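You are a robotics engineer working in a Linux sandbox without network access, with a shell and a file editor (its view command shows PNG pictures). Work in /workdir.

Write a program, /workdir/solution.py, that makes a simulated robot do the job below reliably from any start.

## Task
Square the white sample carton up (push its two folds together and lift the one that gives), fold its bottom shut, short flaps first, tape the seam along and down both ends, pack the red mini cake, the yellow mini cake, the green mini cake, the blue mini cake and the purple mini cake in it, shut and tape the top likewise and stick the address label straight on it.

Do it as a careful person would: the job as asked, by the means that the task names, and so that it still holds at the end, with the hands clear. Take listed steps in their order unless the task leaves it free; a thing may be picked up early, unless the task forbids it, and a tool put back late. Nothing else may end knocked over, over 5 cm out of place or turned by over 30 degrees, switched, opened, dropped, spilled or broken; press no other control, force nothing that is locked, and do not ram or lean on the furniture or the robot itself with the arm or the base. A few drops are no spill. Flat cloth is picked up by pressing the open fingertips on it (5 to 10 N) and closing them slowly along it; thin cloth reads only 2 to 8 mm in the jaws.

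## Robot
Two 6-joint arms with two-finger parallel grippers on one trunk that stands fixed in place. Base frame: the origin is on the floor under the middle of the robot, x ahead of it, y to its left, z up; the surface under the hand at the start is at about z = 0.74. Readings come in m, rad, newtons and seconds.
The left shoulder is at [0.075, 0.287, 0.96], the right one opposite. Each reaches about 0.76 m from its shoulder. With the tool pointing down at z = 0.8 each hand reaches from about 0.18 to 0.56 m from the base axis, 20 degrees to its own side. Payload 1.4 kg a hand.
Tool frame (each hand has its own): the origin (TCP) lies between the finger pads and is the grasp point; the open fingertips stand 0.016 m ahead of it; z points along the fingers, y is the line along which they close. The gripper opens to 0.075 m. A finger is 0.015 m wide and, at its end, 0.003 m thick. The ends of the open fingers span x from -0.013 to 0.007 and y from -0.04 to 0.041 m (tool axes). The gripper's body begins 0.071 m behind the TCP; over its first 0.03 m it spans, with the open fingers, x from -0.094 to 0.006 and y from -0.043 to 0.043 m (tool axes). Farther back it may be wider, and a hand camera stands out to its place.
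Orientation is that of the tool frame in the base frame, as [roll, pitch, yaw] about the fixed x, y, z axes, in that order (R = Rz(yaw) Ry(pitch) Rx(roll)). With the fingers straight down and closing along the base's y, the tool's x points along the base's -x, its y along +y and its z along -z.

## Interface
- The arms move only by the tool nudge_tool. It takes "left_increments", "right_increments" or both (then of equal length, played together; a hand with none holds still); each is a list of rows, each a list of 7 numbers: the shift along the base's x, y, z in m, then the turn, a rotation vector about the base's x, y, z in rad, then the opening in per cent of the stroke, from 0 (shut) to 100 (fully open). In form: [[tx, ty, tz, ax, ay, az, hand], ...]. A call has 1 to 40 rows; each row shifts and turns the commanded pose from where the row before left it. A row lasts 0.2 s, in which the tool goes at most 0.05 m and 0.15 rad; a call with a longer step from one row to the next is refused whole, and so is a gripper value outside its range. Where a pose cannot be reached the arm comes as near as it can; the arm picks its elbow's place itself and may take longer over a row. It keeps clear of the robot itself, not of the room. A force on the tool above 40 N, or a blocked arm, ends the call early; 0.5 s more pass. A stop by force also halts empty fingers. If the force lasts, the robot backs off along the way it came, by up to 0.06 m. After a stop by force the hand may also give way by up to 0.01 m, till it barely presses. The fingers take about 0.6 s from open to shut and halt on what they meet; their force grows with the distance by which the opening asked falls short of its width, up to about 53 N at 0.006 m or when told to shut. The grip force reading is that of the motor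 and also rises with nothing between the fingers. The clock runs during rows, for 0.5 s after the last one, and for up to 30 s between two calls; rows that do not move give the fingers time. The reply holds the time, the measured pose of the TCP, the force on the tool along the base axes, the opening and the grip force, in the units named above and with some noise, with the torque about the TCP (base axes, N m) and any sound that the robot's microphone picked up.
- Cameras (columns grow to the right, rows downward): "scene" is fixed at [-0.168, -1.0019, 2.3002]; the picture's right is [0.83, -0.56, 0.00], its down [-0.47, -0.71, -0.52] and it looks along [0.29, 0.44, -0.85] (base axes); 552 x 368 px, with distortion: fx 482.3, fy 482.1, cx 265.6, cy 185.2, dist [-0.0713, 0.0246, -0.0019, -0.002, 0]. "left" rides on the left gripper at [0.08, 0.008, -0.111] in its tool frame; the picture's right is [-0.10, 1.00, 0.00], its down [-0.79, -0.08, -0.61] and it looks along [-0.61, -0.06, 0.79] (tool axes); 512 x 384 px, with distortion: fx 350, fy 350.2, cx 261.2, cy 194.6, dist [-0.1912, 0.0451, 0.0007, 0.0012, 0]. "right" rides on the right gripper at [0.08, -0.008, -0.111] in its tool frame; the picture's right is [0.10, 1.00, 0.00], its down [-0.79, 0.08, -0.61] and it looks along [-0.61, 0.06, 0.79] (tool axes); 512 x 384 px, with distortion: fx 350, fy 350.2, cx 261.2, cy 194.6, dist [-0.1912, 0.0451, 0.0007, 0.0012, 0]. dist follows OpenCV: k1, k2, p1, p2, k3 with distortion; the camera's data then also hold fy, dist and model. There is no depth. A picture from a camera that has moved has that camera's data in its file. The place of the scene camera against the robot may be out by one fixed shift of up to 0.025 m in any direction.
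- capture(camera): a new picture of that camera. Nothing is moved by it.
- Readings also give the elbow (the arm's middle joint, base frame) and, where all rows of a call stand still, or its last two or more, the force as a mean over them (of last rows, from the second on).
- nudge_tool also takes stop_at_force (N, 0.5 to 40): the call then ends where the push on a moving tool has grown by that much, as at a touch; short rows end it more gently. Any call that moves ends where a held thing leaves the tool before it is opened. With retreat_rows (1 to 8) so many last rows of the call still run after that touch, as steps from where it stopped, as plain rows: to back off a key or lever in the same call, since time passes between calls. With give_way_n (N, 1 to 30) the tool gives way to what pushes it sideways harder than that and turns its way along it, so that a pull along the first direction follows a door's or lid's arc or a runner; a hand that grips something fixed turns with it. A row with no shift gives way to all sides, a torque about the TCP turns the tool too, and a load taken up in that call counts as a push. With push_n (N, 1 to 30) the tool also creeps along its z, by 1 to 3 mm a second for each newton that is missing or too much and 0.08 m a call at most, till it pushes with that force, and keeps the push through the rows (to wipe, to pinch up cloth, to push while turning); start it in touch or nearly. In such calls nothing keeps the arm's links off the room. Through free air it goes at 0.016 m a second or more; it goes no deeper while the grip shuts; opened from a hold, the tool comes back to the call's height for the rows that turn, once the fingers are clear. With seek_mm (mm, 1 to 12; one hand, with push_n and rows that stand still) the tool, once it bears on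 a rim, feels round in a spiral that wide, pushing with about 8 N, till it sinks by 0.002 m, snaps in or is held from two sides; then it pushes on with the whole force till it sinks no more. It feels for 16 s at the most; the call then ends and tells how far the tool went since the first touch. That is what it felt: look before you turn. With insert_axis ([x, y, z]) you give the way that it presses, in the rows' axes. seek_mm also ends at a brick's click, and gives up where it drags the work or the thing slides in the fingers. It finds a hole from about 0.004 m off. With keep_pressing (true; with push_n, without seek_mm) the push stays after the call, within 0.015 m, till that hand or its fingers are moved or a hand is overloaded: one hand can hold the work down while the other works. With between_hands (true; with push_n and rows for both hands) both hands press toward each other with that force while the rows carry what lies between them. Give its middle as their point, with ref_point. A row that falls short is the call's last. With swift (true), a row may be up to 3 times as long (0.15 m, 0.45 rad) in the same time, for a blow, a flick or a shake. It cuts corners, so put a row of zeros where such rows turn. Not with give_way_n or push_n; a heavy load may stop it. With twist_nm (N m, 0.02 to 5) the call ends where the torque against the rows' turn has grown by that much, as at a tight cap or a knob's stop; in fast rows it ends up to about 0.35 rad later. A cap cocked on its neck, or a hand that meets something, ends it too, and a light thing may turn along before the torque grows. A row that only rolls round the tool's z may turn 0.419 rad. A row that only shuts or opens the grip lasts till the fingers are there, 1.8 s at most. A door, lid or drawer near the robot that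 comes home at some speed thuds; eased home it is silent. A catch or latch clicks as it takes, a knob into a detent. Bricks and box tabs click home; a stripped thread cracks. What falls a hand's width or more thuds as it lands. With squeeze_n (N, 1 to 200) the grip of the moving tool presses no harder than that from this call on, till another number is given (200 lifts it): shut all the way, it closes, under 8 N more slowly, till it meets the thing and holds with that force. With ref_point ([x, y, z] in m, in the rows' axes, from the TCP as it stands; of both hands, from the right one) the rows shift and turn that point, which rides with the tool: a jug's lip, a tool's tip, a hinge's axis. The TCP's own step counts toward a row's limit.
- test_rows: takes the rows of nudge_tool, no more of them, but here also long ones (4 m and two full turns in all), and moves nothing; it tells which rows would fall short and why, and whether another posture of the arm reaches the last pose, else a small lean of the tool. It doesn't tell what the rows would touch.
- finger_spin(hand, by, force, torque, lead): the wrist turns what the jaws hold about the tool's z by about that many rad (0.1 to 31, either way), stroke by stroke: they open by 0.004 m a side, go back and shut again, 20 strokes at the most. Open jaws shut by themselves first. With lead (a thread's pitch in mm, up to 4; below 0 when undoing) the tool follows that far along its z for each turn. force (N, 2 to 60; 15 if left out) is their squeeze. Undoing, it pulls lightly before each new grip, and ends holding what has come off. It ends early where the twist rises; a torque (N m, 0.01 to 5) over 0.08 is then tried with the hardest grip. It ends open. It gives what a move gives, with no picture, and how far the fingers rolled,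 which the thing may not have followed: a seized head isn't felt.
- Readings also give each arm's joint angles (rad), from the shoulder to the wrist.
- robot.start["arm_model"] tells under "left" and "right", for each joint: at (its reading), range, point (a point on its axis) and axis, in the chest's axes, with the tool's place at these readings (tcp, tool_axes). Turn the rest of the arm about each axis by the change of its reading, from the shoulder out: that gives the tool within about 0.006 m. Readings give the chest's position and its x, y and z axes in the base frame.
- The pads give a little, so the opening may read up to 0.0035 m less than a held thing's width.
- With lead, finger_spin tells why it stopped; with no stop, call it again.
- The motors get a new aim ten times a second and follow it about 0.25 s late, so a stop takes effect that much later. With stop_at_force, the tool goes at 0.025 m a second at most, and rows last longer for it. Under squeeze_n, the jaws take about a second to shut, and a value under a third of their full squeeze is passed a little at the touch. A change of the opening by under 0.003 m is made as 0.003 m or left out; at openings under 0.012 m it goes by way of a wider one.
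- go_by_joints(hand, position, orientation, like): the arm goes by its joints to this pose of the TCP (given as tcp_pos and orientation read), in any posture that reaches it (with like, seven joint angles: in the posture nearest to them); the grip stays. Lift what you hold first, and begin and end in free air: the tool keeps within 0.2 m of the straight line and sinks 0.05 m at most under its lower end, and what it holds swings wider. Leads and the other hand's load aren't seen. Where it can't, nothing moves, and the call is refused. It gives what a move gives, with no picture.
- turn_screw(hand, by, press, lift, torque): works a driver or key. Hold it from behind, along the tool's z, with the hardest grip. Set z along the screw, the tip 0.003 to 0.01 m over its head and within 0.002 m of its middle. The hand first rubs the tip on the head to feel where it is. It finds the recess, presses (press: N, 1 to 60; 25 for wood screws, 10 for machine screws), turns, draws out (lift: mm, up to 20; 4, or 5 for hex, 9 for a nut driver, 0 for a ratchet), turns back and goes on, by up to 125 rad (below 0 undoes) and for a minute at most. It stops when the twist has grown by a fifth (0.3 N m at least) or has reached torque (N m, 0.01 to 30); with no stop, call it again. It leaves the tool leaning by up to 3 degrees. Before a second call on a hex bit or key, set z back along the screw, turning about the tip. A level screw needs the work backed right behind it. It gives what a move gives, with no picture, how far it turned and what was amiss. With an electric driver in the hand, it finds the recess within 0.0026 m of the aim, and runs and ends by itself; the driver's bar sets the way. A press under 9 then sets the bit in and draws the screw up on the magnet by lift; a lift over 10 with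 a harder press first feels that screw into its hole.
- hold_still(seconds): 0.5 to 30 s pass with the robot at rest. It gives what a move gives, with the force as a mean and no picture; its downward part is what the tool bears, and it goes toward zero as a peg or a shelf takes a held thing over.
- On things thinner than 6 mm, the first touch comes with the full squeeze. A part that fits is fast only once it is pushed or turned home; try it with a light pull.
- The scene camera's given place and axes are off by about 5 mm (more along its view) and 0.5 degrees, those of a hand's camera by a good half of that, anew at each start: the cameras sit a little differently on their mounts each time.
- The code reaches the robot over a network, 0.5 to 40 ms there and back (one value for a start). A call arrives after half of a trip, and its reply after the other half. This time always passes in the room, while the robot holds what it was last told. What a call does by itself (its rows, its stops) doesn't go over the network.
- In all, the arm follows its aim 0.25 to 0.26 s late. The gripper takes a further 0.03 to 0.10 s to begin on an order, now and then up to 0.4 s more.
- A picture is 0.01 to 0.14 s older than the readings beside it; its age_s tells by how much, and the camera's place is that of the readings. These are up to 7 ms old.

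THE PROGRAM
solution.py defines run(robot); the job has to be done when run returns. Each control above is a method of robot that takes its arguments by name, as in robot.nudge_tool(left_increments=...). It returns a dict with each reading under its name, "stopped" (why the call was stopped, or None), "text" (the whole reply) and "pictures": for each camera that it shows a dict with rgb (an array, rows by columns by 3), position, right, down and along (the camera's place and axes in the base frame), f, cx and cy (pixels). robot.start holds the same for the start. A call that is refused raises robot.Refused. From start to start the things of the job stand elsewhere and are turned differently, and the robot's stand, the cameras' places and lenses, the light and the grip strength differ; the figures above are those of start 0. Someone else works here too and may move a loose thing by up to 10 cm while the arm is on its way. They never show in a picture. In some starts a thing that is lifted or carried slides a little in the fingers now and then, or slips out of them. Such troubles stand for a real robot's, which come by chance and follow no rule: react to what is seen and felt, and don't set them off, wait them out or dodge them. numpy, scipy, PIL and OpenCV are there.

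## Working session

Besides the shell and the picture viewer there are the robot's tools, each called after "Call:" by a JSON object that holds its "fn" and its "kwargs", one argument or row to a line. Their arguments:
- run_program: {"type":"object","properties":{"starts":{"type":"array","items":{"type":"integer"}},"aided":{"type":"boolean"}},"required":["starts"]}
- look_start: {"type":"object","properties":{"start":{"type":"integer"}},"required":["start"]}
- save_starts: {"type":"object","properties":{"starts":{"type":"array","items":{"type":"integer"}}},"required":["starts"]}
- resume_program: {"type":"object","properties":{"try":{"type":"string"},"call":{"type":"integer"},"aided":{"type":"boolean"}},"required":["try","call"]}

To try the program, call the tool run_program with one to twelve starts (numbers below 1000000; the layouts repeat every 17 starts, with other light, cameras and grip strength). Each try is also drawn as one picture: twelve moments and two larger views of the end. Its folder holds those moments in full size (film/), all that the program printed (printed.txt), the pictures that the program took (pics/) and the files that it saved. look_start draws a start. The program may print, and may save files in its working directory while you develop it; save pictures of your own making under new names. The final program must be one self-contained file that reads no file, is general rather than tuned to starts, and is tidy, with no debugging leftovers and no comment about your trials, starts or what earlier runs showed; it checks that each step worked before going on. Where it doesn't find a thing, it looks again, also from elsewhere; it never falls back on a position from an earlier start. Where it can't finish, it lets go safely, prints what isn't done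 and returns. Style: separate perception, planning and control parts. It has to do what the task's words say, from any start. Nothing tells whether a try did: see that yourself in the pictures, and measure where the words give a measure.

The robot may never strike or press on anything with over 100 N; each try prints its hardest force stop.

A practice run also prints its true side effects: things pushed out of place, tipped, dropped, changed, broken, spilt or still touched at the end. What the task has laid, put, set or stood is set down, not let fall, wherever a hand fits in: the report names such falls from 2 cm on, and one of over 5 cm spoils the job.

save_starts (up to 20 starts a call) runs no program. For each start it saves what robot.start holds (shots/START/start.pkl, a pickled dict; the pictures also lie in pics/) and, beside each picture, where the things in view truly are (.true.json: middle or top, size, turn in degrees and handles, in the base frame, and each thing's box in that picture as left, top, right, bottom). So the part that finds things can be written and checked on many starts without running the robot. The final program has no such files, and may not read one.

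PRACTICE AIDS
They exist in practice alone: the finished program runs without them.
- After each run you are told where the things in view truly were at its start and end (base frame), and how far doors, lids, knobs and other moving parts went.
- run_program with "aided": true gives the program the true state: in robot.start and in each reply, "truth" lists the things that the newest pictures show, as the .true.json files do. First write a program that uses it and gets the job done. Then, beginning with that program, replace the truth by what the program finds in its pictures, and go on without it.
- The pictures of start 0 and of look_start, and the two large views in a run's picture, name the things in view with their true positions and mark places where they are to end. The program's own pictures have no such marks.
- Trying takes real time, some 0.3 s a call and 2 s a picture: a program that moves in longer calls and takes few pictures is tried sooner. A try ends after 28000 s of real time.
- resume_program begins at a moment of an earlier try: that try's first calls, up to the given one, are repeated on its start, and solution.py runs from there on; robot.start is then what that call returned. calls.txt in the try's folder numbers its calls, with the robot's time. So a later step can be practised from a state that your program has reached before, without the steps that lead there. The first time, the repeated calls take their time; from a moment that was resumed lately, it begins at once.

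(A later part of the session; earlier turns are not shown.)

```bash
cd /workdir/dev; cat plans.py
```

```text
from mover import *


# =====================================================================================
# Planning: the motions of each step
# =====================================================================================
STEEP = ATTITUDES[ATTITUDES[:, 2, 2] < -0.75]
FLAP_ENTRY, PINCH_OPENING, OFF_FLAP = 0.052, 0.035, pose((0, 0, 0.046))
STANDING = ("feeder", "bench", "board", "trunk")
STANDING_YAW, FOLDING_YAW, TAPING_YAW = -70 * DEG, -59 * DEG, -53 * DEG


def plan_view(arms, hand, target, direction, distance=0.42):
    """A pose from which the hand's camera looks at the target, as nearly as can be along the direction."""
    sight = unit(vec(-0.47, -0.046 * SIDE[hand], 0.88))
    options = []
    for reach in (distance, distance - 0.07):
        poses = poses_at([target], ATTITUDES, vec(0.08, 0, -0.111) + reach * sight)[0]
        options.append(poses[ATTITUDES @ sight @ unit(direction) > 0.6])
    poses = np.concatenate(options)
    merits = arms.merits(hand, poses, STROKE, alone=False, ends=0) - 0.1
    other, radii = arms.spheres(OTHER[hand], arms.aimed(OTHER[hand]))
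    eyes = poses[:, :3, 3] + poses[:, :3, :3] @ vec(0.08, 0, -0.111)
    line = eyes[:, None] + np.linspace(0.1, 0.7, 7)[:, None] * (target - eyes)[:, None]
    hidden = np.clip(0.05 - gaps_between((line, np.zeros(7)), (other, radii)), 0, 0.1)
    swing = np.abs(arms.model[hand].rough_joints(poses) - arms.posture(hand)).max(1)
    liking = 0.4 * poses[:, :3, :3] @ sight @ unit(direction) - 0.025 * swing - 2 * hidden + 0.3 * np.linalg.norm(eyes - target, axis=1)
    return best(poses, merits, "look", 0.2, np.where(merits > 0, liking, -9))


def plan_drag(arms, carton, goal, spots):
    """Closed fingertips on spots of the carton's upper side, and their paths as they take it to the goal."""
    cartons = [carton.moved_to(between(carton.T, goal, part)) for part in np.linspace(0, 1, 4)]
    poses = {hand: poses_at([c.at(*spot) for c in cartons], STEEP) for hand, spot in spots.items()}
    merits = {hand: [np.minimum(arms.merits(hand, row, 0, ("carton", "table"), c.blocks(), ends=4), -0.62 - STEEP[:, 2, 2])
                     for row, c in zip(poses[hand], cartons)] for hand in spots}
    if len(spots) == 2:
        return smoothest_pair(arms, poses, merits, 0)
    path, merit = smoothest(poses["right"], merits["right"])
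    return {"right": path}, merit


def clearance(arms, points, names):
    """The least distance between points and the named things."""
    return min(block.distance(points).min() for name in names for block in arms.things[name].blocks())


def fold_tool(hand, flat, along_wall, height):
    """A closed fingertip on the middle line of the flat carton, measured from the middle of its lower long wall."""
    place, yaw = footing(flat)
    u, tilt = heading(yaw), {"left": 32, "right": 25}[hand] * DEG
    return placed(frame(SIDE[hand] * u * np.sin(tilt) - EZ * np.cos(tilt), x=cross(u, EZ)), TIP, tf(on_table(place, yaw), (along_wall, 0, height)))


def on_arc(flat, angle):
    """The right hand on the carton's right fold when the short walls stand at this angle (degrees)."""
    return fold_tool("right", flat, LENGTH / 2 + 0.169 * np.cos(angle * DEG), 0.002 + 0.169 * np.sin(angle * DEG))


def squaring_poses(flat):
    return {"left": np.array([fold_tool("left", flat, *spot) for spot in ((-0.132, 0.05), (-0.115, 0.004), (-0.16, 0.04), (-0.24, 0.12))]),
            "right": np.array([fold_tool("right", flat, 0.32, height) for height in (0.007, 0.05)] + [on_arc(flat, angle) for angle in (20, 60, 100, 138)])}


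def squaring_sweep(flat):
    return np.concatenate([lying_carton(*footing(flat), shear * DEG).points() for shear in (88, 0, -48)])


def standing_site(arms, yaw):
    """The pose on the table at which the standing carton is best worked on."""
    sites = [on_table((x, y), yaw) for x in np.arange(0.42, 0.475, 0.01) for y in np.arange(-0.26, -0.155, 0.01)]
    outline, merits = Carton(pose(TOP * EZ)).points(), []
    for site in sites:
        points = tf(site, outline)
        merits.append(10 * min(clearance(arms, points, STANDING), arms.things["bench"].inside(points).min() + 0.06))
    return best(sites, merits, "stand the carton", 0.25, [-norm(site[:2, 3] - (0.445, -0.222)) for site in sites])


def plan_squaring_site(arms, flat, enough):
    """The flat carton at the nearest place where it can be squared and then stood up; where it lies, if that has merit enough."""
    here, movable = footing(flat), [name for name in arms.things if name not in (*STANDING, "table")]
    sites = [here] + [(vec(x, y), yaw * DEG) for x in np.arange(0.35, 0.5, 0.02) for y in np.arange(-0.25, -0.16, 0.02) for yaw in (-100, -90, -80)]
    sites.sort(key=lambda site: norm(site[0] - here[0]) + 0.2 * abs(site[1] - here[1]))
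    stand, found = standing_site(arms, STANDING_YAW), (-9, flat)
    with arms.supposing(dict.fromkeys(movable)):
        for place, yaw in sites:
            there = lying_carton(place, yaw, FLAT)
            merit = 10 * min(clearance(arms, squaring_sweep(there), STANDING), arms.things["bench"].inside(np.r_[place, 0]) - 0.08)
            for hand, poses in squaring_poses(there).items():
                if merit > found[0]:
                    merit = min(merit, arms.merits(hand, poses, 0, ("table",)).min())
            if merit > found[0]:
                merit = min(merit, plan_stand_up(arms, lying_carton(place, yaw, 0), stand, HEIGHT / 2 + FLAP)[2] + 0.02)
            if merit > found[0]:
                found = (merit, there)
            if merit > (enough if place is here[0] else 0.13):
                break
    require(found[0], "square the carton")
    return flat if separation(found[1], flat) < 0.012 else found[1]


def squaring_zone(arms, flat, there):
    """Points that the carton and the hands pass as it is brought to its site, squared and stood up."""
    way = [flat.moved_to(between(flat.T, there.T, part)).points() for part in (0.33, 0.66) if there is not flat]
    hands = [arms.spheres(hand, poses, 0) for hand, poses in squaring_poses(there).items()]
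    hands = [(centres - radii[:, None] * EZ).reshape(-1, 3) for centres, radii in hands]
    stands = [Carton(raised(standing_site(arms, yaw), TOP)).points() for yaw in (STANDING_YAW, TAPING_YAW)]
    return np.concatenate([squaring_sweep(there)] + way + hands + stands)


def plan_stand_up(arms, carton, site, foot):
    """The right hand's path as it holds the upper flap and rolls the lying carton onto its far end, which is `foot`
    from the middle. Returns the pose that meets the flap, the path, its merit and the carton at the end."""
    corner, apex = vec(0, -(WIDTH + CARD) / 2, -foot), np.arctan2(foot + 0.05, 0.175)
    first, yaw, last = azimuth(carton.T[:3, 0]), azimuth(site[:3, 0]), tf(site, (0, corner[1], 0))
    start = tf(pose((*carton.T[:2, 3], TABLE_Z - corner[1]), lying(first)), corner)
    tips = np.r_[np.linspace(0, apex, 5), np.linspace(apex, PI / 2, 5)[1:]]
    cartons = [carton.moved_to(placed(lying(first + (yaw - first) * part) @ rx(-tip), corner, start + (last - start) * part))
               for tip, part in zip(tips, np.minimum(1, tips / apex))]
    slopes = np.arange(0, 125, 5) * DEG
    grips = np.array([pose((0, side, 0.065), frame(vec(0, np.sin(slant * DEG), -np.cos(slant * DEG)), y=flip * EX))
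                      for side in (-0.04, 0, 0.04) for slant in range(-45, 46, 15) for flip in (1, -1)])
    merits = np.full((len(tips), len(grips), len(slopes)), -1.0)
    for row, c, tip in zip(merits, cartons, tips):
        lead = np.interp(tip, [0, apex, PI / 2], [0, 18 * DEG, -25 * DEG])
        fit = (slopes - tip > lead - 1e-6) & (slopes - tip < (31 if tip == 0 else 46) * DEG)
        flaps = np.array([c.flap(FAR_FLAP, tip - slope) for slope in slopes[fit]])
        row[:, fit] = arms.merits("right", flaps[None] @ grips[:, None], 0.02, ("carton",), c.blocks((FAR_FLAP,)), ends=6)
    meets = np.array([[pose((carton.flap(FAR_FLAP) @ grip)[:3, 3], (cartons[0].flap(FAR_FLAP, -slope) @ grip)[:3, :3]) for slope in slopes[:7]]
                      for grip in grips])
    for back in (0, FLAP_ENTRY):
        merits[0, :, :7] = np.minimum(merits[0, :, :7], arms.merits("right", drawn_back(meets, back), 0.05, ("carton",)) - 0.05)
    leaving = drawn_back(np.array([cartons[-1].flap(FAR_FLAP, PI / 2 - slope) for slope in slopes])[None] @ grips[:, None], 0.045)
    merits[-1] = np.minimum(merits[-1], arms.merits("right", leaving, 0.05, ("carton",)) + 0.05)
    k, chosen, merit = roomiest(merits, 6)
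    return meets[k, chosen[0]], [c.flap(FAR_FLAP, tip - slopes[j]) @ grips[k] for c, tip, j in zip(cartons, tips, chosen)], merit, cartons[-1]


def plan_lay_down(arms, carton):
    """The right fingertip presses beside the far top edge of the upside-down carton, tips it beyond its balance and lets it down
    by sliding up its face. Returns the path, its merit and the lying carton."""
    foot, spot = vec(0, (WIDTH + CARD) / 2, -HEIGHT / 2 - FLAP), vec(0, 0.066, TOP)
    cartons = [carton.moved_to(carton.T @ placed(rx(-tip * DEG), foot, foot)) for tip in (0, 12, 24, 35, 46, 56, 64, 90)]
    points = [c.at(*spot) for c in cartons[:5]]
    poses = poses_at(points + [points[-1] + rise * EZ for rise in (0.03, 0.06, 0.11)], ATTITUDES)
    merits = [np.minimum(arms.merits("right", row, 0, ("carton",), c.blocks(), ends=6), -ATTITUDES[:, :, 2] @ c.T[:3, 2] - upright)
              for row, c, upright in zip(poses, cartons, (0.65, 0.6, 0.5, 0.3, 0.1, -1, -1, -1))]
    return (*smoothest(poses, merits), cartons[-1].other_end())


def plan_turning_site(arms, carton):
    """The upside-down carton at the nearest place where it can be laid down and then stood on its bottom."""
    others = [name for name in arms.things if name not in ("carton", "table")]
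    sites = [carton] + [carton.moved_to(pose((x, y, carton.T[2, 3]), rz(yaw * DEG)))
                        for x in np.arange(0.33, 0.47, 0.025) for y in np.arange(-0.36, -0.2, 0.03) for yaw in (-70, -82, -94)]
    sites.sort(key=lambda site: separation(site, carton))
    stand, found = standing_site(arms, STANDING_YAW), (-9, carton)
    for site in sites:
        sweep = np.concatenate([site.points(), site.points() + 0.19 * site.T[:3, 1]])
        merit = 10 * min(clearance(arms, sweep, others), arms.things["bench"].inside(sweep).min() + 0.06)
        if merit > found[0]:
            _, laying, lying_down = plan_lay_down(arms, site)
            merit = min(merit, laying)
        if merit > found[0]:
            merit = min(merit, plan_stand_up(arms, lying_down, stand, TOP)[2])
        if merit > found[0]:
            found = (merit, site)
        if merit > (0.05 if site is carton else 0.15):
            break
    require(found[0], "turn the carton over")
    return carton if separation(found[1], carton) < 0.015 else found[1]


def flap_grips(key, leans=(0,)):
    """Pinches of a flap's free edge in the flap's frame, by (manner, slant along the edge)."""
    half = (WIDTH, LENGTH)[key[1]] / 2 - 0.025
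    return np.array([[placed(ry(lean * DEG) @ frame(vec(0, np.sin(slant), -np.cos(slant)), y=flip * EX), TIP, (0, side, 0.06))
                      for slant in np.arange(-80, 81, 10) * DEG] for side in np.linspace(-half, half, 7) for flip in (1, -1) for lean in leans])


def pinch_merits(arms, hand, key, grips, cartons, loose):
    """Merits of pinches for holding a flap in all these states of the carton, and for coming and going in the loose ones."""
    return np.min([arms.merits(hand, c.flap(key) @ grips, 0.004, ("carton",), c.blocks((key,))) for c in cartons] +
                  [arms.merits(hand, c.flap(key) @ shift @ grips, PINCH_OPENING, ("carton",), c.blocks((key,)), ends=0)
                   for c in loose for shift in (np.eye(4), OFF_FLAP)] +
                  [arms.merits(hand, loose[0].flap(key) @ grips, 0.004, ("carton",), loose[0].blocks(), ends=12)], 0)


def plan_spread(arms, carton, site, angle):
    """Both hands' paths as they hold the long flaps, slide the carton to the site and bend the flaps outward,
    their merit, and the carton as they leave it."""
    there = Carton(raised(site, carton.T[2, 3] - TABLE_Z), carton.flaps)
    cartons = [carton, there] + [there.folded({key: part * angle for key in LONG_FLAPS}) for part in (0.5, 1)]
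    poses, merits = {}, {}
    for hand, key in zip(SIDE, (FAR_FLAP, NEAR_FLAP)):
        grips = flap_grips(key, (0, 10)).reshape(-1, 4, 4)
        flaps = [carton.flap(key) @ OFF_FLAP] + [c.flap(key) for c in cartons] + [cartons[2].flap(key) @ OFF_FLAP]
        poses[hand], merits[hand] = np.array(flaps)[:, None] @ grips, pinch_merits(arms, hand, key, grips, cartons, cartons[::2])
    return (*best_pair(arms, poses, merits, PINCH_OPENING), cartons[2])


def plan_slide(arms, carton, site):
    """A hand, its path as it holds a long flap and slides the carton to the site, and the carton there."""
    there, options = carton.moved_to(raised(site, carton.T[2, 3] - TABLE_Z)), []
    for hand, key in itertools.product(SIDE, LONG_FLAPS):
        grips = flap_grips(key).reshape(-1, 4, 4)
        merits = pinch_merits(arms, hand, key, grips, [carton, there], [carton, there])
        k = np.argmax(np.minimum(merits, 0.12) + 0.01 * merits - 0.2 * np.abs(grips[:, 1, 3]))
        flaps = (carton.flap(key) @ OFF_FLAP, carton.flap(key), there.flap(key), there.flap(key) @ OFF_FLAP)
        options.append(((hand, [T @ grips[k] for T in flaps], there), merits[k]))
    return best(*zip(*options), "slide the carton")


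def plan_fold(arms, hand, carton, key, last, beside=None):
    """One hand folds a flap to the last angle (degrees): it pinches it and rolls it most of the way, then opens and presses on
    with the outer fingertip. Returns the poses of the pinch, the steps of the roll and those of the fingertip."""
    def at(angle):
        return carton.folded({key: angle * DEG})

    rolled, force, outward = (62, 4.2, 0.009) if key in LONG_FLAPS else (55, 3, 0)
    grips, pushes = pose(outward * EZ) @ flap_grips(key), (5.3, 5.3, 6, 7) if key in LONG_FLAPS else (5.3,) * 4
    pinched = [at(angle) for angle in (carton.flaps[key] / DEG, carton.flaps[key] / DEG / 2 + 12, 24, 45, rolled)]
    stages = [(rolled + 7, 12, 0.02), (rolled + 13, 38, 0.034), (rolled / 2 + 54, 70, 0.04), (last, 95, 0.04)]
    merits, steps = [pinch_merits(arms, hand, key, grips, pinched, pinched[:1])], []
    for angle, lag, opening in stages:
        tips = TIP + grips[..., 0, 1, None] * opening / 2 * EY
        poses = np.array([[at(angle).flap(key) @ placed(ry(lag * DEG) @ grip[:3, :3], tip, tf(grip, TIP) + CARD / 2 * EX)
                           for grip, tip in zip(*row)] for row in zip(grips, tips)])
        merits.append(arms.merits(hand, poses, opening, ("carton",), at(angle).blocks((key,) * (lag < 60)), ends=4))
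        steps.append((poses, tips, opening))
    if beside is not None:
        merits[-1] = kept_apart(arms, hand, poses, merits[-1], opening, beside)
    k, slants, merit = roomiest(np.array(merits), 2)
    require(merit, "fold a flap")
    return ([T @ grips[k, slants[0]] for T in (carton.flap(key) @ OFF_FLAP, carton.flap(key))],
            [Step(c.flap(key) @ grips[k, slants[0]], -force * EZ) for c in pinched[1:]],
            [Step(poses[k, j], -push * EZ, tips[k, j], opening) for (poses, tips, opening), j, push in zip(steps, slants[1:], pushes)])


def plan_trapping(arms, carton):
    """The folds of the left short flap by the right hand, which stays on it, and of the far flap over it by the left hand."""
    far = plan_fold(arms, "left", carton.folded({LEFT_FLAP: PI / 2}), FAR_FLAP, 90)
    centres, radii = arms.spheres("left", far[0] + [step.T for step in far[1][:3]], PINCH_OPENING)
    edge = carried(carton.flap(FAR_FLAP, 48 * DEG), balls((0, -0.12, 0.08), (0, 0.12, 0.08), 0.012, 13))
    beside = np.concatenate([centres, np.tile(edge[:, :3], (len(centres), 1, 1))], 1), np.r_[radii, edge[:, 3]]
    return plan_fold(arms, "right", carton, LEFT_FLAP, 100, beside), far


def plan_crease(arms, hand, carton, key, last):
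    """Open fingers astride a wall: the inner one presses the folded flap down, then they close on both up to the last angle. Returns the steps."""
    grips, merits, steps = flap_grips(key), [], []
    for angle, gap, force in ((45, 0.02, 0), (75, 0.012, 2), (95, 0.01, 3.5), (115, 0.008, 3.5), (132, 0.002, 4), (143, 0, 3), (last, 0, 2)):
        inner = ry(-angle * DEG) @ vec(CARD / 2, 0, 0.058)
        opening = CARD / 2 + gap - inner[0]
        poses = carton.hinge(*key) @ pose(inner + vec(opening / 2, 0, -0.06)) @ grips
        merits.append(np.minimum(arms.merits(hand, poses, opening, ("carton",), carton.folded({key: PI}).blocks((key,), (key,)), ends=4),
                                 -0.55 - grips[..., 2, 2]))
        steps.append((poses, force, opening))
    k, (j,), merit = roomiest(np.min(merits, 0)[None])
    require(merit, "crease a flap")
    return [Step(poses[k, j], -force * EZ, opening=opening) for poses, force, opening in steps]


def presses(arms, hand, carton, spots, opening=0.0, alone=True):
    """Poses of fingertips that press on spots of the shut carton, and their merits; open ones stand astride the seam."""
    u, v, up = carton.T[:3, :3].T
    attitudes = ATTITUDES[ATTITUDES[:, 2, 2] < -0.55]
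    if opening:
        attitudes = np.array([frame(u * np.sin(lean) - up * np.cos(lean), y=flip * v) for lean in np.arange(-30, 60, 5) * DEG for flip in (1, -1)])
    poses = poses_at([carton.at(x, y, TOP + 0.002) for x, y in spots], attitudes).reshape(-1, 4, 4)
    top = [Block(carton.T, (-END, END), (-WIDTH / 2, WIDTH / 2), (-TOP, TOP))]
    return poses, np.minimum(*(arms.merits(hand, T, opening, ("carton",), top, alone, ends=4) for T in (poses, pose(0.05 * EZ) @ poses)))


def plan_press(arms, hand, carton, along_seam, opening=0.0, alone=True):
    poses, merits = presses(arms, hand, carton, [(along_seam, 0)], opening, alone)
    return best(poses, merits, "press on the carton", 0.25, -0.03 * poses[:, 2, 2])


def gun_grip(slant, along_handle, flip, lean=0):
    """The tool on the handle of the lying gun, slanted along it and leaning across it (degrees)."""
    return pose((along_handle, 0.033, -0.007), rx(-lean * DEG) @ frame(vec(np.sin(slant * DEG), 0, -np.cos(slant * DEG)), x=flip * EX))


TAPING_GRIP = gun_grip(12, -0.188, 1)
CARRYING_GRIPS = np.array([TAPING_GRIP] + [gun_grip(slant, along_handle, -1, lean) for lean in (0, 7, 14, 21)
                                           for slant, along_handle in ((10, -0.215), (25, -0.2), (40, -0.195))])


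def gun_merits(arms, gun, grips):
    poses = gun.T @ grips
    return np.minimum(*(arms.merits("right", T, 0.045, ("gun", "table"), gun.blocks()[:2]) for T in (poses, pose(0.06 * EZ) @ poses)))


def gun_upright(carton, x, z, raised):
    """The gun with its roller at (x, z) on the seam's plane, rolling toward -x, the handle raised so many degrees from that way."""
    ahead = -unit(carton.T[:3, 0] * vec(1, 1, 0))
    return pose(carton.at(x, 0, z), frame(cross(EZ, ahead), x=-np.cos(raised * DEG) * ahead - np.sin(raised * DEG) * EZ))


def cake_grips(tilts, yaws):
    """Poses of the tool in a cake's frame: the fingers close level, and the tool tilts about that line."""
    return np.array([pose((0, 0, 0.029), rz(yaw * DEG) @ ry(tilt * DEG) @ FINGERS_DOWN) for tilt in tilts for yaw in yaws])


CAKE_OPENING, CAKE_TILTS, CAKE_YAWS = 0.075, (-50, -40, -30, -20, -10, 0, 10, 20), range(0, 360, 15)
CAKE_SPOTS = ((-0.076, -0.08, 0.04), (-0.076, -0.08, -0.04), (-0.012, -0.028, 0.04), (-0.012, -0.028, -0.04), (0.028, 0.012, 0))


def cake_merits(arms, hand, name, T):
    """Merits by (tilt, yaw) of the grips on a cake that stands at T."""
    poses = T @ cake_grips(CAKE_TILTS, CAKE_YAWS)
    table = np.minimum(*(arms.merits(hand, P, CAKE_OPENING, (name,), ends=0) * 1.5 for P in (pose(0.008 * EZ) @ poses, pose(0.06 * EZ) @ poses)))
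    return table.reshape(len(CAKE_TILTS), -1)


def later_merit(arms, name, T):
    """The merit of the best grip of either hand on a cake at T, once the open carton stands at its site."""
    with arms.supposing({"carton": ready_to_pack(standing_site(arms, FOLDING_YAW))}):
        return max(cake_merits(arms, hand, name, T).max() for hand in SIDE)


def hemmed_in(arms, name):
    """Whether a cake had better be fetched before the carton stands in the way."""
    T = arms.things[name].T
    return later_merit(arms, name, T) < min(0.12, max(cake_merits(arms, hand, name, T).max() for hand in SIDE) - 0.02)


def plan_cake_move(arms, name, zone, tilts=None):
    """A free spot for a cake clear of the zone's points, where it can be taken again (given tilts: by the right hand with one of them).
    Returns the hand that carries it there, the tilt of its grip and its pose at the spot."""
    cake, others = arms.things[name], [other for other in arms.things if other not in (name, "table")]
    spots = [on_table((x, y)) for x in np.arange(0.22, 0.62, 0.025) for y in np.arange(-0.1, 0.34, 0.025)]
    spots = [T for T in spots if arms.things["bench"].inside(T[:3, 3]) > 0.05 and cake.moved_to(T).blocks()[0].distance(zone).min() > 0.03
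             and clearance(arms, T[:3, 3] + np.outer((0.02, 0.075), EZ), others) > Cake.RADIUS + 0.022]
    spots.sort(key=lambda T: norm(T[:2, 3] - (0.33, -0.1)) + 0.3 * norm(T[:3, 3] - cake.T[:3, 3]))
    taking, found = {hand: cake_merits(arms, hand, name, cake.T).max(1) for hand in SIDE}, (-9,)
    for T in spots:
        for hand in [hand for hand in SIDE if taking[hand].max() > found[0]]:
            setting = cake_merits(arms, hand, name, T)
            merits = np.minimum(np.minimum(taking[hand], setting.max(1)), 0.15) - 0.0002 * np.abs(CAKE_TILTS)
            retaking = later_merit(arms, name, T) - 0.05 if tilts is None else cake_merits(arms, "right", name, T)[tilts].max()
            merit, tilt = min(merits.max(), retaking), merits.argmax()
            if merit > found[0]:
                found = (merit, hand, tilt, T @ cake_grips([CAKE_TILTS[tilt]], CAKE_YAWS)[setting[tilt].argmax()])
        if found[0] > 0.08:
            break
    require(found[0], "move the %s cake" % name)
    return found[1:]


def plan_packing(arms, carton, number):
    """For each tilt of the grip, the right hand's roomiest way to lower a cake into the carton and slide it along the floor to the
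    spot of that number. Returns paths of the tool and their merits."""
    first, last, y = CAKE_SPOTS[number]
    leans = np.array([pose((0, 0, 0.02 + 0.022 * np.sin(lean * DEG)), expm(heading(way) * lean * DEG)) @ pose((0, 0, -0.02))
                      for lean, count in ((0, 1), (8, 6), (15, 8)) for way in np.arange(count) * 2 * PI / count])
    held = leans[None] @ cake_grips(CAKE_TILTS, CAKE_YAWS)[:, None]
    paths = np.array([carton.T @ pose(vec(*place) + FLOOR * EZ) @ held for place in (
        (0.7 * first, 0, 0.12), (first, y, 0.052), (first, y, 0.006), (last, y, 0.004), (last, y, 0.04))])
    beside = carton.blocks([key for key in carton.flaps if key[0] == -1])
    beside += [Drum(carton.T @ pose((*spot[1:], FLOOR)), Cake.RADIUS + 0.002, (0, Cake.HEIGHT)) for spot in CAKE_SPOTS[:number]]
    merits = np.min([arms.merits("right", poses, 0.066, ("carton", *COLOURS), beside, ends=0) for poses in paths], 0)
    merits = (np.minimum(merits, 0.25) + leans[:, 2, 2] - 1).reshape(len(CAKE_TILTS), -1)
    return paths.reshape(len(paths), len(merits), -1, 4, 4).swapaxes(0, 1)[np.arange(len(merits)), :, merits.argmax(1)], merits.max(1)


LABEL_GRIPS = np.array([pose((0.001 - Feeder.LABEL[0] / 2, 0, 0), frame(rz(skew * DEG) @ ry(pitch * DEG) @ EX, y=flip * EZ))
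                        for skew in (0, -15, 15, -30, 30) for pitch in (20, 30) for flip in (1, -1)])


def label_on(carton, back=0.0, height=0.0, pitch=0.0):
    """The frame of the label as it is brought onto the middle of the carton's top, held at its left end."""
    half = Feeder.LABEL[0] / 2
    return carton.T @ pose((-half - 0.015 - back, 0, TOP + height), ry(pitch * DEG)) @ pose((half, 0, 0))


def plan_gun_move(arms, gun, places, liking, taping=False):
    """A grip on the gun and one of the places (guns) to put it; for taping, one where the taping grip fits."""
    others = [name for name in arms.things if name not in ("gun", "table")]
    first, found = gun_merits(arms, gun, CARRYING_GRIPS), (-9, None, None)
    for k in np.argsort(-np.asarray(liking)):
        place = places[k]
        merit = 10 * min(clearance(arms, place.points(), others), arms.things["bench"].inside(tf(place.T, Gun.CENTRE)) - 0.05)
        if merit > found[0]:
            merits = gun_merits(arms, place, CARRYING_GRIPS)
            both = np.minimum(first, merits)
            chosen = np.argmax(np.minimum(both, 0.06) + 0.01 * both - 0.2 * np.abs(CARRYING_GRIPS[:, 2, 1]))
            merit = min(merit, merits[chosen] + 0.03, merits[0] if taping else 9)
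            if merit > found[0] and first[chosen] > -0.04:
                found = (merit, CARRYING_GRIPS[chosen], place)
        if found[0] > 0.08:
            break
    require(found[0], "move the tape gun")
    return found[1:]


def gun_places(yaws):
    return [Gun.lying_at((x, y), yaw * DEG) for x in np.arange(0.36, 0.53, 0.02) for y in np.arange(-0.72, -0.55, 0.02) for yaw in yaws]


WALL_RUN, TOP_RUN = END + Gun.ROLLER, TOP + Gun.ROLLER
TAPE_PATH = [
    # roller x, z; least and most raise of the handle; force along x, z
    (WALL_RUN + 0.035, TOP - 0.047, 115, 135, 0, 0),
    (WALL_RUN + 0.012, TOP - 0.047, 115, 135, 0, 0),
    (WALL_RUN + 0.004, TOP - 0.047, 115, 135, 0, 0),
    (WALL_RUN, TOP - 0.047, 115, 135, -6, 0),
    (WALL_RUN, TOP - 0.03, 115, 135, -6, 1),
    (WALL_RUN, TOP - 0.014, 110, 130, -6, 1),
    (WALL_RUN, TOP - 0.012, 110, 130, -0.7, 1),
    (WALL_RUN, TOP_RUN + 0.001, 105, 120, 0, 1),
    (END - 0.001, TOP_RUN + 0.003, 95, 110, -0.5, 0),
    (END - 0.007, TOP_RUN, 90, 105, -0.5, -8),
    (END - 0.05, TOP_RUN, 80, 100, -1, -10),
    (0.03, TOP_RUN, 80, 100, -1, -11),
    (-0.02, TOP_RUN, 70, 95, -1, -11),
    (-0.065, TOP_RUN, 60, 90, -1, -11),
    (-0.095, TOP_RUN, 50, 75, -1, -9),
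    (-END + 0.01, TOP_RUN, 45, 60, -0.5, -8),
    (-END + 0.006, TOP_RUN, 35, 50, -0.5, -1),
    (-WALL_RUN - 0.006, TOP_RUN, 30, 40, -1, 0),
    (-WALL_RUN - 0.006, TOP - 0.004, 25, 35, -0.5, -0.5),
    (-WALL_RUN - 0.003, TOP - 0.013, 25, 35, 0, -0.7),
    (-WALL_RUN, TOP - 0.014, 25, 35, 6, -0.7),
    (-WALL_RUN, TOP - 0.03, 25, 30, 6, -0.7),
    (-WALL_RUN, TOP - 0.04, 25, 30, 6, -0.7),
    (-WALL_RUN, TOP - 0.047, 25, 30, 6, -0.7)]
HAND_OVER, HOLDING_FORCE = 11, 17


def plan_taping(arms, carton, grip):
    """The raise of the gun's handle (degrees) at each point of the tape's path, and the least merit."""
    raises = np.arange(25, 140, 5)
    merits = []
    for x, z, least, most, _, _ in TAPE_PATH:
        row = arms.merits("right", [gun_upright(carton, x, z, raised) @ grip for raised in raises], 0.022, ("carton", "gun"), ends=0)
        merits.append([np.where((raises >= least) & (raises <= most), np.minimum(row, 0.25) - 0.0005 * np.abs(raises - (least + most) / 2), -1)])
    _, chosen, merit = roomiest(np.array(merits), 6)
    return raises[chosen], merit


def plan_hold(arms, carton, steps):
    """A fingertip of the left hand that holds the carton down beside the gun's steps, no nearer to the edge than it has to be.
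    The robot keeps the commanded postures apart, so these need room as well as the true ones."""
    poses, merits = presses(arms, "left", carton, [(x, y) for x in (-0.098, -0.08) for y in (0.046, 0.054, 0.061, 0.068)])
    centres, radii = arms.spheres("right", [step.T for step in steps], 0.022)
    merits = kept_apart(arms, "left", poses, merits, 0, (centres, radii + 0.008))
    require(merits.max(), "hold the carton")
    chosen = np.argsort(-merits)[:min(250, np.sum(merits > -0.05))]
    poses, (centres, radii) = poses[chosen], arms.commanded_spheres("right", steps, 0.022)
    own = arms.commanded_spheres("left", [Step(T, -HOLDING_FORCE * EZ) for T in poses], 0)
    merits = np.minimum(merits[chosen], 10 * np.min([gaps_between(own, (row[None], radii + 0.028)) for row in centres], 0))
    return best(poses, merits, "hold the carton", 0.14, -0.03 * poses[:, 2, 2] - 4 * (poses @ np.r_[TIP, 1])[:, :3] @ carton.T[:3, 1])
```

```bash
cd /workdir/dev; cat finders.py; cat search.py
```

```text
from things import *


# =====================================================================================
# Perception: finding the things
# =====================================================================================
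COLOURS = ("red", "yellow", "green", "blue", "purple")
HUES = {"red": (0, 14, 0.5), "brown": (30, 9, 0.56), "yellow": (47, 9, 0.56), "green": (100, 32, 0.3),
        "blue": (225, 18, 0.52), "purple": (302, 26, 0.33), "wood": (35, 14, 0.18)}
WOOD = vec(0.96, 0.85, 0.72)
SOUGHT = {"gun": Gun.lying_at((0, 0), 0), "carton": lying_carton((0, 0), -PI / 2, FLAT), "feeder": Feeder(on_table((0, 0), 0, Feeder.HEIGHT)),
          **{colour: Cake(on_table((0, 0)), colour) for colour in COLOURS}}


class Palette:
    """What white looks like to a hand's camera, and which of its pixels the open gripper covers."""

    def __init__(self, views):
        grid = plane_grid(on_table((0, 0)), (0.3, 0.7), (-0.8, 0.4), 0.01)
        rgb = np.concatenate([view.sample(view.rgb, view.project(grid)).reshape(-1, 3) for view in views]) + 1.0
        r, g, b = np.log(rgb).T
        self.white = np.median(rgb[(rgb[:, 0] > 100) & (np.abs(r - b - 0.32) < 0.17) & (2 * g > r + b)], 0) / WOOD
        value = np.sort([(view.rgb / self.white).max(2) for view in views], 0)
        dark = cv2.morphologyEx(((value[-2] < 0.5) & (value[-4] < 0.4)).astype(np.uint8), cv2.MORPH_CLOSE, np.ones((15, 15)))
        self.gripper = cv2.dilate(dark, np.ones((9, 9))) > 0


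class Evidence:
    """What the pixels of a view say about colours and edges. Dark pixels on the spheres (of the other arm) say nothing."""

    def __init__(self, view, palette, spheres=None, on_wood=None):
        self.view, self.maps = view, {}
        self.rgb = cv2.GaussianBlur((view.rgb / palette.white).astype(np.float32), (0, 0), 0.7)
        height, width = self.rgb.shape[:2]
        pixels = np.mgrid[1.5:height:4, 1.5:width:4][::-1].transpose(1, 2, 0)
        rays = view.rays(pixels.reshape(-1, 2))
        rays /= np.linalg.norm(rays, axis=1)[:, None]

        def as_image(values):
            return cv2.resize(values.reshape(pixels.shape[:2]).astype(np.float32), (width, height))

        hidden = palette.gripper
        if spheres is not None:
            centres, radii = spheres[0][0] - view.eye, spheres[1] + 0.008
            behind = (rays @ centres.T > np.sqrt(np.maximum((centres ** 2).sum(1) - radii ** 2, 0))).any(1)
            hidden = hidden | (cv2.dilate(as_image(behind) * (self.rgb.max(2) < 0.5), np.ones((9, 9))) > 0)
        self.known = np.pad(~hidden[3:-3, 3:-3], 3).astype(np.float32)
        ground = view.eye + rays * ((TABLE_Z - view.eye[2]) / np.minimum(rays[:, 2:], -1e-6))
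        self.on_wood = 1.0 if on_wood is None else as_image(on_wood(ground))

    def colour(self, name):
        """An image that is 1 where the view speaks for this colour and -1 where it speaks against it."""
        if name not in self.maps:
            hue, saturation, value = cv2.split(cv2.cvtColor(self.rgb, cv2.COLOR_RGB2HSV))
            if name == "white":
                pale = saturation < 0.18
                verdict = np.where(pale, 0.15 + 0.85 * self.on_wood, np.minimum(self.colour("brown"), 0)) * (value > 0.28)
            elif name == "black":
                verdict = np.where((value < 0.45) & (saturation * value < 0.15), 1, -1)
            else:
                middle, spread, least = HUES[name]
                verdict = np.where((np.abs(wrap(hue - middle, 360)) < spread) & (saturation > least) & (saturation * value > 0.07), 1, -1)
            self.maps[name] = (verdict * self.known).astype(np.float32)
        return self.maps[name]

    def shades(self, blur):
        """Brightness, warmth and greenness, blurred."""
        if blur not in self.maps:
            mixture = np.array([[0.3, 0.4, 0.3], [1.5, 0, -1.5], [-0.75, 1.5, -0.75]], np.float32)
            self.maps[blur] = cv2.GaussianBlur(cv2.transform(np.log(self.rgb + 0.08), mixture), (0, 0), blur)
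        return self.maps[blur]

    def colour_at(self, name, points):
        """The verdicts on a colour at points given by (row, column, xyz)."""
        return self.view.sample(self.colour(name), self.view.project(points))

    def edges_at(self, pieces, blur):
        """How clearly pieces of edge, given by (row, column, end, xyz), show; below 0 where they do not."""
        ends = self.view.project(pieces).astype(np.float32)
        first, along = ends[:, :, 0], ends[:, :, 1] - ends[:, :, 0]
        across = along[..., ::-1] * np.float32([1, -1]) * (blur / (np.linalg.norm(along, axis=-1, keepdims=True) + 1e-6))
        spots = [first + part * along for part in (0.15, 0.5, 0.85)]
        steps = np.array([self.view.sample(self.shades(blur), uv + across) - self.view.sample(self.shades(blur), uv - across) for uv in spots])
        contrast = np.maximum(np.linalg.norm(steps.mean(0), axis=-1) - 0.7 * np.sqrt(steps.var(0).sum(-1)), 0)
        return (contrast / (contrast + 0.12) - 0.2) * self.view.sample(self.known, spots[0]) * self.view.sample(self.known, spots[2])


class Outline:
    """Spots on the faces and pieces of the edges of a thing that can be seen from an eye."""
    EDGE_WIDTH = 0.04

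    def __init__(self, thing, eye, solids=None, count=26):
        solids = solids or thing.solids()
        step = 2 * thing.SIZE / count
        screen = pose(thing.middle, frame(thing.middle - eye, x=(0.31, 0.53, 0.17)))
        rays = plane_grid(screen, (-thing.SIZE, thing.SIZE), (-thing.SIZE, thing.SIZE), step).reshape(-1, 3) - eye
        pieces = np.concatenate([solid.edges() for solid in solids])
        reach = np.array([solid.hit(eye, np.r_[rays, pieces.mean(1) - eye]) for solid in solids])
        nearest, colours = reach.min(0), np.array([solid.colour for solid in solids])[reach[:, :len(rays)].argmin(0)]
        self.pieces, nearest = pieces[nearest[len(rays):] > 0.998], nearest[:len(rays)]
        self.spots = {colour: eye + rays[chosen] * nearest[chosen, None] for colour in set(colours)
                      for chosen in [(colours == colour) & np.isfinite(nearest)] if chosen.any()}
        self.area = step ** 2
        ends = (self.pieces - eye) @ screen[:3, :3]
        ends = ends[..., :2] / ends[..., 2:]
        length = np.linalg.norm(ends[:, 1] - ends[:, 0], axis=1) + 1e-9
        along, offset = (ends[:, 1] - ends[:, 0]) / length[:, None], ends.mean(1)[:, None] - ends.mean(1)
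        overlap = ((along @ along.T) ** 8 * np.exp(-((offset * along[:, ::-1] * (1, -1)).sum(2) / 0.012) ** 2)
                   * np.maximum(1 - np.abs((offset * along).sum(2)) / length, 0))
        self.edge_areas = self.EDGE_WIDTH * np.minimum(length * norm(thing.middle - eye), 0.04) / np.maximum(overlap.sum(1), 1)

    def agreement(self, evidence, moves, blur=None):
        """For each of the moves, the area (m2) of the thing that the evidence then speaks for; with a blur, edges count too."""
        def after(points):
            return (points.reshape(-1, 3) @ moves[:, :3, :3].transpose(0, 2, 1) + moves[:, None, :3, 3]).reshape(len(moves), *points.shape)

        total = self.area * sum(evidence.colour_at(colour, after(spots)).sum(1) for colour, spots in self.spots.items())
        if blur and len(self.pieces):
            total = total + evidence.edges_at(after(self.pieces), blur) @ self.edge_areas
        return total


def slides(about, xs, ys, angles):
    """All moves along the table by these shifts and turns."""
    x, y, angle = (values.ravel() for values in np.meshgrid(xs, ys, angles))
    moves = np.tile(np.eye(4), (len(x), 1, 1))
    moves[:, :3, :3] = turns(2, angle)
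    moves[:, :3, 3] = about - moves[:, :3, :3] @ about + np.c_[x, y, 0 * x]
    return moves


def around(reach, step):
    return np.arange(-round(reach / step), round(reach / step) + 1) * step


def agreement(thing, evidences, blur, moves=np.eye(4)[None]):
    solids = thing.solids()
    return sum(Outline(thing, evidence.view.eye, solids).agreement(evidence, moves, blur) for evidence in evidences)


def nudged(thing, evidences, step, blur):
    """The thing slid to the nearest place where it agrees best with the pictures."""
    for _ in range(3):
        steps = around(2 * step, step)
        moves = slides(thing.middle, steps, steps, steps / (0.6 * thing.SIZE) if thing.TURN else [0])
        last, thing = thing, thing.moved_to(moves[agreement(thing, evidences, blur, moves).argmax()] @ thing.T)
        if separation(last, thing) < 1.9 * step:
            break
    return thing


def rough_places(thing, evidences, reach, turn, count, eye=None, free=None):
    """The likeliest distinct places of a thing, by colours alone, within a reach (x, y) and a turn of where it is thought to be."""
    step = 0.008 + 0.04 * thing.SIZE
    moves = slides(thing.middle, around(reach[0], step), around(reach[1], step), around(turn, step / (0.6 * thing.SIZE)))
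    if free:
        moves = moves[free((moves @ np.r_[thing.middle, 1])[:, :3])]
    scores = np.zeros(len(moves))
    for evidence in evidences:
        outline = Outline(thing, evidence.view.eye if eye is None else eye, count=18)
        shown = np.flatnonzero(evidence.view.shows(evidence.view.project((moves @ np.r_[thing.middle, 1])[:, :3]), -80))
        for chosen in np.array_split(shown, len(shown) // 2000 + 1) if len(shown) else ():
            scores[chosen] += outline.agreement(evidence, moves[chosen])
    marks, places = np.concatenate([moves @ np.r_[thing.middle + 0.5 * thing.SIZE * side * EX, 1] for side in (-1, 1)], 1), []
    for _ in range(count):
        places.append(thing.moved_to(moves[scores.argmax()] @ thing.T))
        scores[np.linalg.norm(marks - marks[scores.argmax()], axis=1) < 3 * step] = -9
    return places


def likeness(thing, evidences, shown=0.6):
    """The share of a thing's surface that has its colours, of what the pictures show; that counts as no less than `shown` of one view."""
    spots = [(evidence, colour, points[None]) for evidence in evidences for colour, points in Outline(thing, evidence.view.eye).spots.items()]
    fitting = np.concatenate([evidence.colour_at(colour, points)[0] > 0 for evidence, colour, points in spots])
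    visible = sum(evidence.view.sample(evidence.known, evidence.view.project(points)).sum() for evidence, _, points in spots)
    return fitting.sum() / max(visible, shown * len(fitting) / len(evidences))


def find(thing, evidences, reach=0.12, turn=35 * DEG, shown=0.6):
    """A rigid thing near where it is thought to be, or None."""
    found = rough_places(thing, evidences, (reach, reach), min(turn, thing.TURN), 2)
    for step, blur in ((0.004, 3), (0.001, 1.2)):
        found = [nudged(thing, evidences, step, blur) for thing in found]
    thing = max(found, key=lambda thing: agreement(thing, evidences, 1.2))
    return thing if likeness(thing, evidences, shown) > 0.6 else None


def reshaped(carton, expected, evidences, reach, turn, step, blur):
    """The carton with the shear and the flap angles, within a reach of its own, that agree best with the pictures."""
    def worth(variant):
        surprise = sum(abs(variant.flaps[key] - expected.flaps[key]) for key in variant.flaps) + abs(variant.shear - expected.shear)
        return agreement(variant, evidences, blur) - 0.002 * surprise

    if carton.shut:
        return nudged(carton.closed(), evidences, step, blur)
    shears = np.unique(np.minimum(carton.shear + around(reach / 2.5, turn / 1.5), FLAT))
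    carton = max((nudged(carton.sheared(shear), evidences, step, blur) for shear in shears), key=worth)
    for key in () if carton.shear > 60 * DEG else LONG_FLAPS + SHORT_FLAPS:
        angles = np.unique(np.clip(carton.flaps[key] + around(reach, turn), -60 * DEG, (80 if key in LONG_FLAPS else 104) * DEG))
        carton = max((carton.folded({key: angle}) for angle in angles), key=worth)
    return nudged(carton, evidences, step, blur)


def find_carton(guesses, evidences):
    """The carton, starting from guesses of its state; the first is the likeliest."""
    results = []
    for guess in guesses:
        found = [nudged(carton, evidences, 0.006, 4) for carton in [guess] + rough_places(guess, evidences, (0.13, 0.13), 35 * DEG, 2)]
        carton = max(found, key=lambda carton: agreement(carton, evidences, 4))
        for reach, turn, step, blur in ((48, 8, 0.004, 3), (32, 4, 0.002, 2), (4, 2, 0.001, 1.3)):
            carton = reshaped(carton, guess, evidences, reach * DEG, turn * DEG, step, blur)
        results.append(carton)
    return max(results, key=lambda carton: agreement(carton, evidences, 1.3) + 0.005 * (carton is results[0])
               + 0.05 * carton.shut * taped_share(carton, evidences, -0.115, 0.115))


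def find_border(evidences, T, reach, turn, half_length, inner, outer):
    """The frame, near T, of a straight border on the table with one colour (name, sign) behind it and another before it."""
    moves = T @ slides(vec(0, 0, 0), around(reach[0], 0.005), around(reach[1], 0.02), around(turn, 0.004 / half_length))
    band = np.array([(x, y, 0, 1) for x in (0.003, 0.012, 0.03) for y in np.linspace(-half_length, half_length, 14)])
    scores = 0
    for (colour, sign), side in ((inner, 1), (outer, -1)):
        points = ((band * (side, 1, 1, 1)) @ moves.transpose(0, 2, 1))[..., :3]
        scores = scores + sign * np.tanh(sum(evidence.colour_at(colour, points) for evidence in evidences) / 2).sum(1)
    return moves[scores.argmax()]


def showing(evidences, point):
    return [evidence for evidence in evidences if evidence.view.shows(evidence.view.project(point), -30)]


def has_left(thing, evidence):
    """Whether bare wood shows where a thing is thought to be."""
    spots = Outline(thing, evidence.view.eye).spots
    return np.concatenate([(evidence.colour_at("wood", points[None]) > 0) & (evidence.colour_at(colour, points[None]) < 0)
                           for colour, points in spots.items()], 1).mean() > 0.6


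def find_moved(things, evidences):
    """Those of the named things that have left their places and show elsewhere."""
    moved_things = {}
    for name, thing in things.items():
        views = [evidence for evidence in evidences if has_left(thing, evidence)]
        found = find(thing, views, shown=0.8) if views else None
        if found and separation(found, thing) > 0.02:
            moved_things[name] = found
    return moved_things


def stays(thing, evidences):
    """Whether what little the pictures show of a thing is where it is thought to be."""
    return likeness(thing, evidences, 0.05) > 0.6


def find_anywhere(thing, evidences, bench, others):
    """A rigid thing anywhere on the bench beside the other things, from views of the whole table, or None."""
    def free(points):
        return np.all([np.abs(bench.inside(points) - 0.3) < 0.3] + [block.distance(points) > 0 for other in others for block in other.blocks()], 0)

    thing = thing.moved_to(shifted(thing.T, np.r_[vec(0.48, -0.2) - thing.middle[:2], 0]))
    places = rough_places(thing, evidences, (0.32, 0.68), thing.TURN, 3, thing.middle + 2 * EZ, free)
    found = [find(place, showing(evidences, place.middle), 0.02, 10 * DEG) for place in places if showing(evidences, place.middle)]
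    return max(filter(None, found), key=lambda thing: agreement(thing, showing(evidences, thing.middle), 1.2), default=None)


def find_things(evidences):
    """Whatever views of the whole table show of the things as they are laid out for the job."""
    bench = Bench(find_border(evidences, on_table((0.28, -0.2)), (0.2, 0), 16 * DEG, 0.55, ("wood", 1), ("wood", -1)))
    board = Board(find_border(evidences, bench.T @ pose((0.52, 0, 0)), (0.08, 0.22), 12 * DEG, 0.2, ("white", 1), ("wood", 1)))
    things = {"bench": bench, "board": board}
    for name, thing in SOUGHT.items():
        thing = find_anywhere(thing, evidences, bench, things.values())
        if thing:
            things[name] = thing
    return things


def share(colour, evidences, T, x_range, y_range):
    """The share of a rectangle in the xy plane of T that has the colour, in the view from its z side that shows most of that."""
    grid = plane_grid(T, x_range, y_range, 0.003)
    return max([(evidence.colour_at(colour, grid) > 0).mean() for evidence in evidences
                if unit(evidence.view.eye - T[:3, 3]) @ T[:3, 2] > 0.2], default=0)


def holds(carton, colour, evidences):
    """Whether the top of a cake shows inside the open carton."""
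    return share(colour, evidences, carton.T @ pose((FLOOR + 0.035) * EZ), (-0.115, 0.115), (-0.08, 0.08)) > 0.015


def taped_share(carton, evidences, first, last):
    """The share of the seam between two places along it on which tape shows."""
    return share("brown", evidences, carton.T @ pose(TOP * EZ), (first, last), (-0.007, 0.008))


def taped_depth(carton, evidences, side):
    """How far the tape reaches down an end wall."""
    wall = carton.T @ pose((side * END, 0, TOP), frame(side * EX, x=-EZ))
    depths = np.arange(0.015, 0.05, 0.003)
    return next((depth for depth in depths if share("brown", evidences, wall, (depth, depth + 0.001), (-0.05, 0.05)) < 0.25), depths[-1])
from finders import *


def roomiest(merits, step=1):
    """Merits by (waypoint, manner, setting): one manner, and a setting at each waypoint that changes by little.
    Returns the manner, the settings and their least merit."""
    cost = np.exp(-np.clip(merits, -0.5, 0.5) / 0.06)
    settings = np.arange(merits.shape[2])
    change = np.abs(settings[:, None] - settings)
    change = np.where(change > step, 1e9, 0.003 * change ** 2)
    total, came_from = cost[0], []
    for row in cost[1:]:
        options = total[:, None, :] + change
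        came_from.append(options.argmin(2))
        total = options.min(2) + row
    manner, setting = np.unravel_index(total.argmin(), total.shape)
    chosen = [setting]
    for back in came_from[::-1]:
        chosen.insert(0, back[manner, chosen[0]])
    return manner, chosen, float(merits[np.arange(len(chosen)), manner, chosen].min())


ATTITUDES = np.array([rz(a * DEG) @ ry((p - 90) * DEG) @ FINGERS_DOWN @ rz(r * DEG)
                      for p in range(20, 101, 10) for a in range(-105, 106, 15) for r in range(-100, 101, 25)])


def best_pair(arms, poses, merits, opening, count=40):
    """Of each hand's paths, poses by (waypoint, choice), the two that are roomiest together, and their merit."""
    top = {hand: np.argsort(-merits[hand])[:count] for hand in SIDE}
    spheres = {hand: [arms.spheres(hand, poses[hand][:, k], opening) for k in top[hand]] for hand in SIDE}
    found = (-9, 0, 0)
    for i, a in zip(top["left"], spheres["left"]):
        for j, b in zip(top["right"], spheres["right"]):
            own = min(merits["left"][i], merits["right"][j]) + 0.05 * (merits["left"][i] + merits["right"][j])
            if own > found[0]:
                found = max(found, (min(own, 12 * gaps_between(a, b).min()), i, j))
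    return {"left": poses["left"][:, found[1]], "right": poses["right"][:, found[2]]}, found[0]


def smoothest(poses, merits, turn=0.45, stiffness=0.3):
    """One of the poses, given by (waypoint, choice), at each waypoint: roomy ones, with small turns between them."""
    good = [np.argsort(-row)[:400] for row in merits]
    total, came_from = 0, []
    for k, chosen in enumerate(good):
        if k:
            trace = poses[k][chosen, :3, :3].reshape(-1, 9) @ poses[k - 1][good[k - 1], :3, :3].reshape(-1, 9).T
            angle = np.arccos(np.clip((trace - 1) / 2, -1, 1))
            options = total + np.where(angle > turn, 1e9, stiffness * angle ** 2)
            came_from.append(options.argmin(1))
            total = options.min(1)
        total = total + np.exp(-np.clip(merits[k][chosen], -0.5, 0.5) / 0.06)
    picks = [int(total.argmin())]
    for back in came_from[::-1]:
        picks.insert(0, back[picks[0]])
    picks = [chosen[pick] for chosen, pick in zip(good, picks)]
    return [row[k] for row, k in zip(poses, picks)], min(row[k] for row, k in zip(merits, picks)) - 9 * (total.min() > 1e8)


def smoothest_pair(arms, poses, merits, opening, **options):
    """Paths for both hands that also keep them clear of each other."""
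    def beside(hand, path):
        return smoothest(poses[hand], [kept_apart(arms, hand, choices, row, opening, arms.spheres(OTHER[hand], [T], opening))
                                       for row, choices, T in zip(merits[hand], poses[hand], path)], **options)

    results = []
    for hand in SIDE:
        paths, worth = {hand: smoothest(poses[hand], merits[hand], **options)[0]}, {}
        for _ in range(3):
            hand = OTHER[hand]
            paths[hand], worth[hand] = beside(hand, paths[OTHER[hand]])
        results.append((paths, min(worth.values())))
    return max(results, key=lambda result: result[1])


def between(A, B, part):
    return moved(A, difference(A, B) * part)


def best(choices, merits, what, enough=0.3, liking=0.0):
    """The choice with the highest merit; among those with enough, the best liked."""
    k = int(np.argmax(np.minimum(merits, enough) + 0.01 * np.asarray(merits) + liking))
    require(merits[k], what)
    return choices[k]


def require(merit, what):
    if merit < -0.04:
        raise Failure("there is no room or reach to %s" % what)


def apart(arms, hand, poses, opening, spheres):
    """Merits of poses for keeping clear of the other arm in all of its given postures."""
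    own = arms.spheres(hand, poses, opening)
    return 0.03 + 10 * np.min([gaps_between(own, (centres[None], spheres[1])) for centres in spheres[0]], 0)


def kept_apart(arms, hand, poses, merits, opening, spheres):
    merits, fit = np.array(merits), np.asarray(merits) > -0.1
    if fit.any():
        merits[fit] = np.minimum(merits[fit], apart(arms, hand, poses[fit], opening, spheres))
    return merits
```

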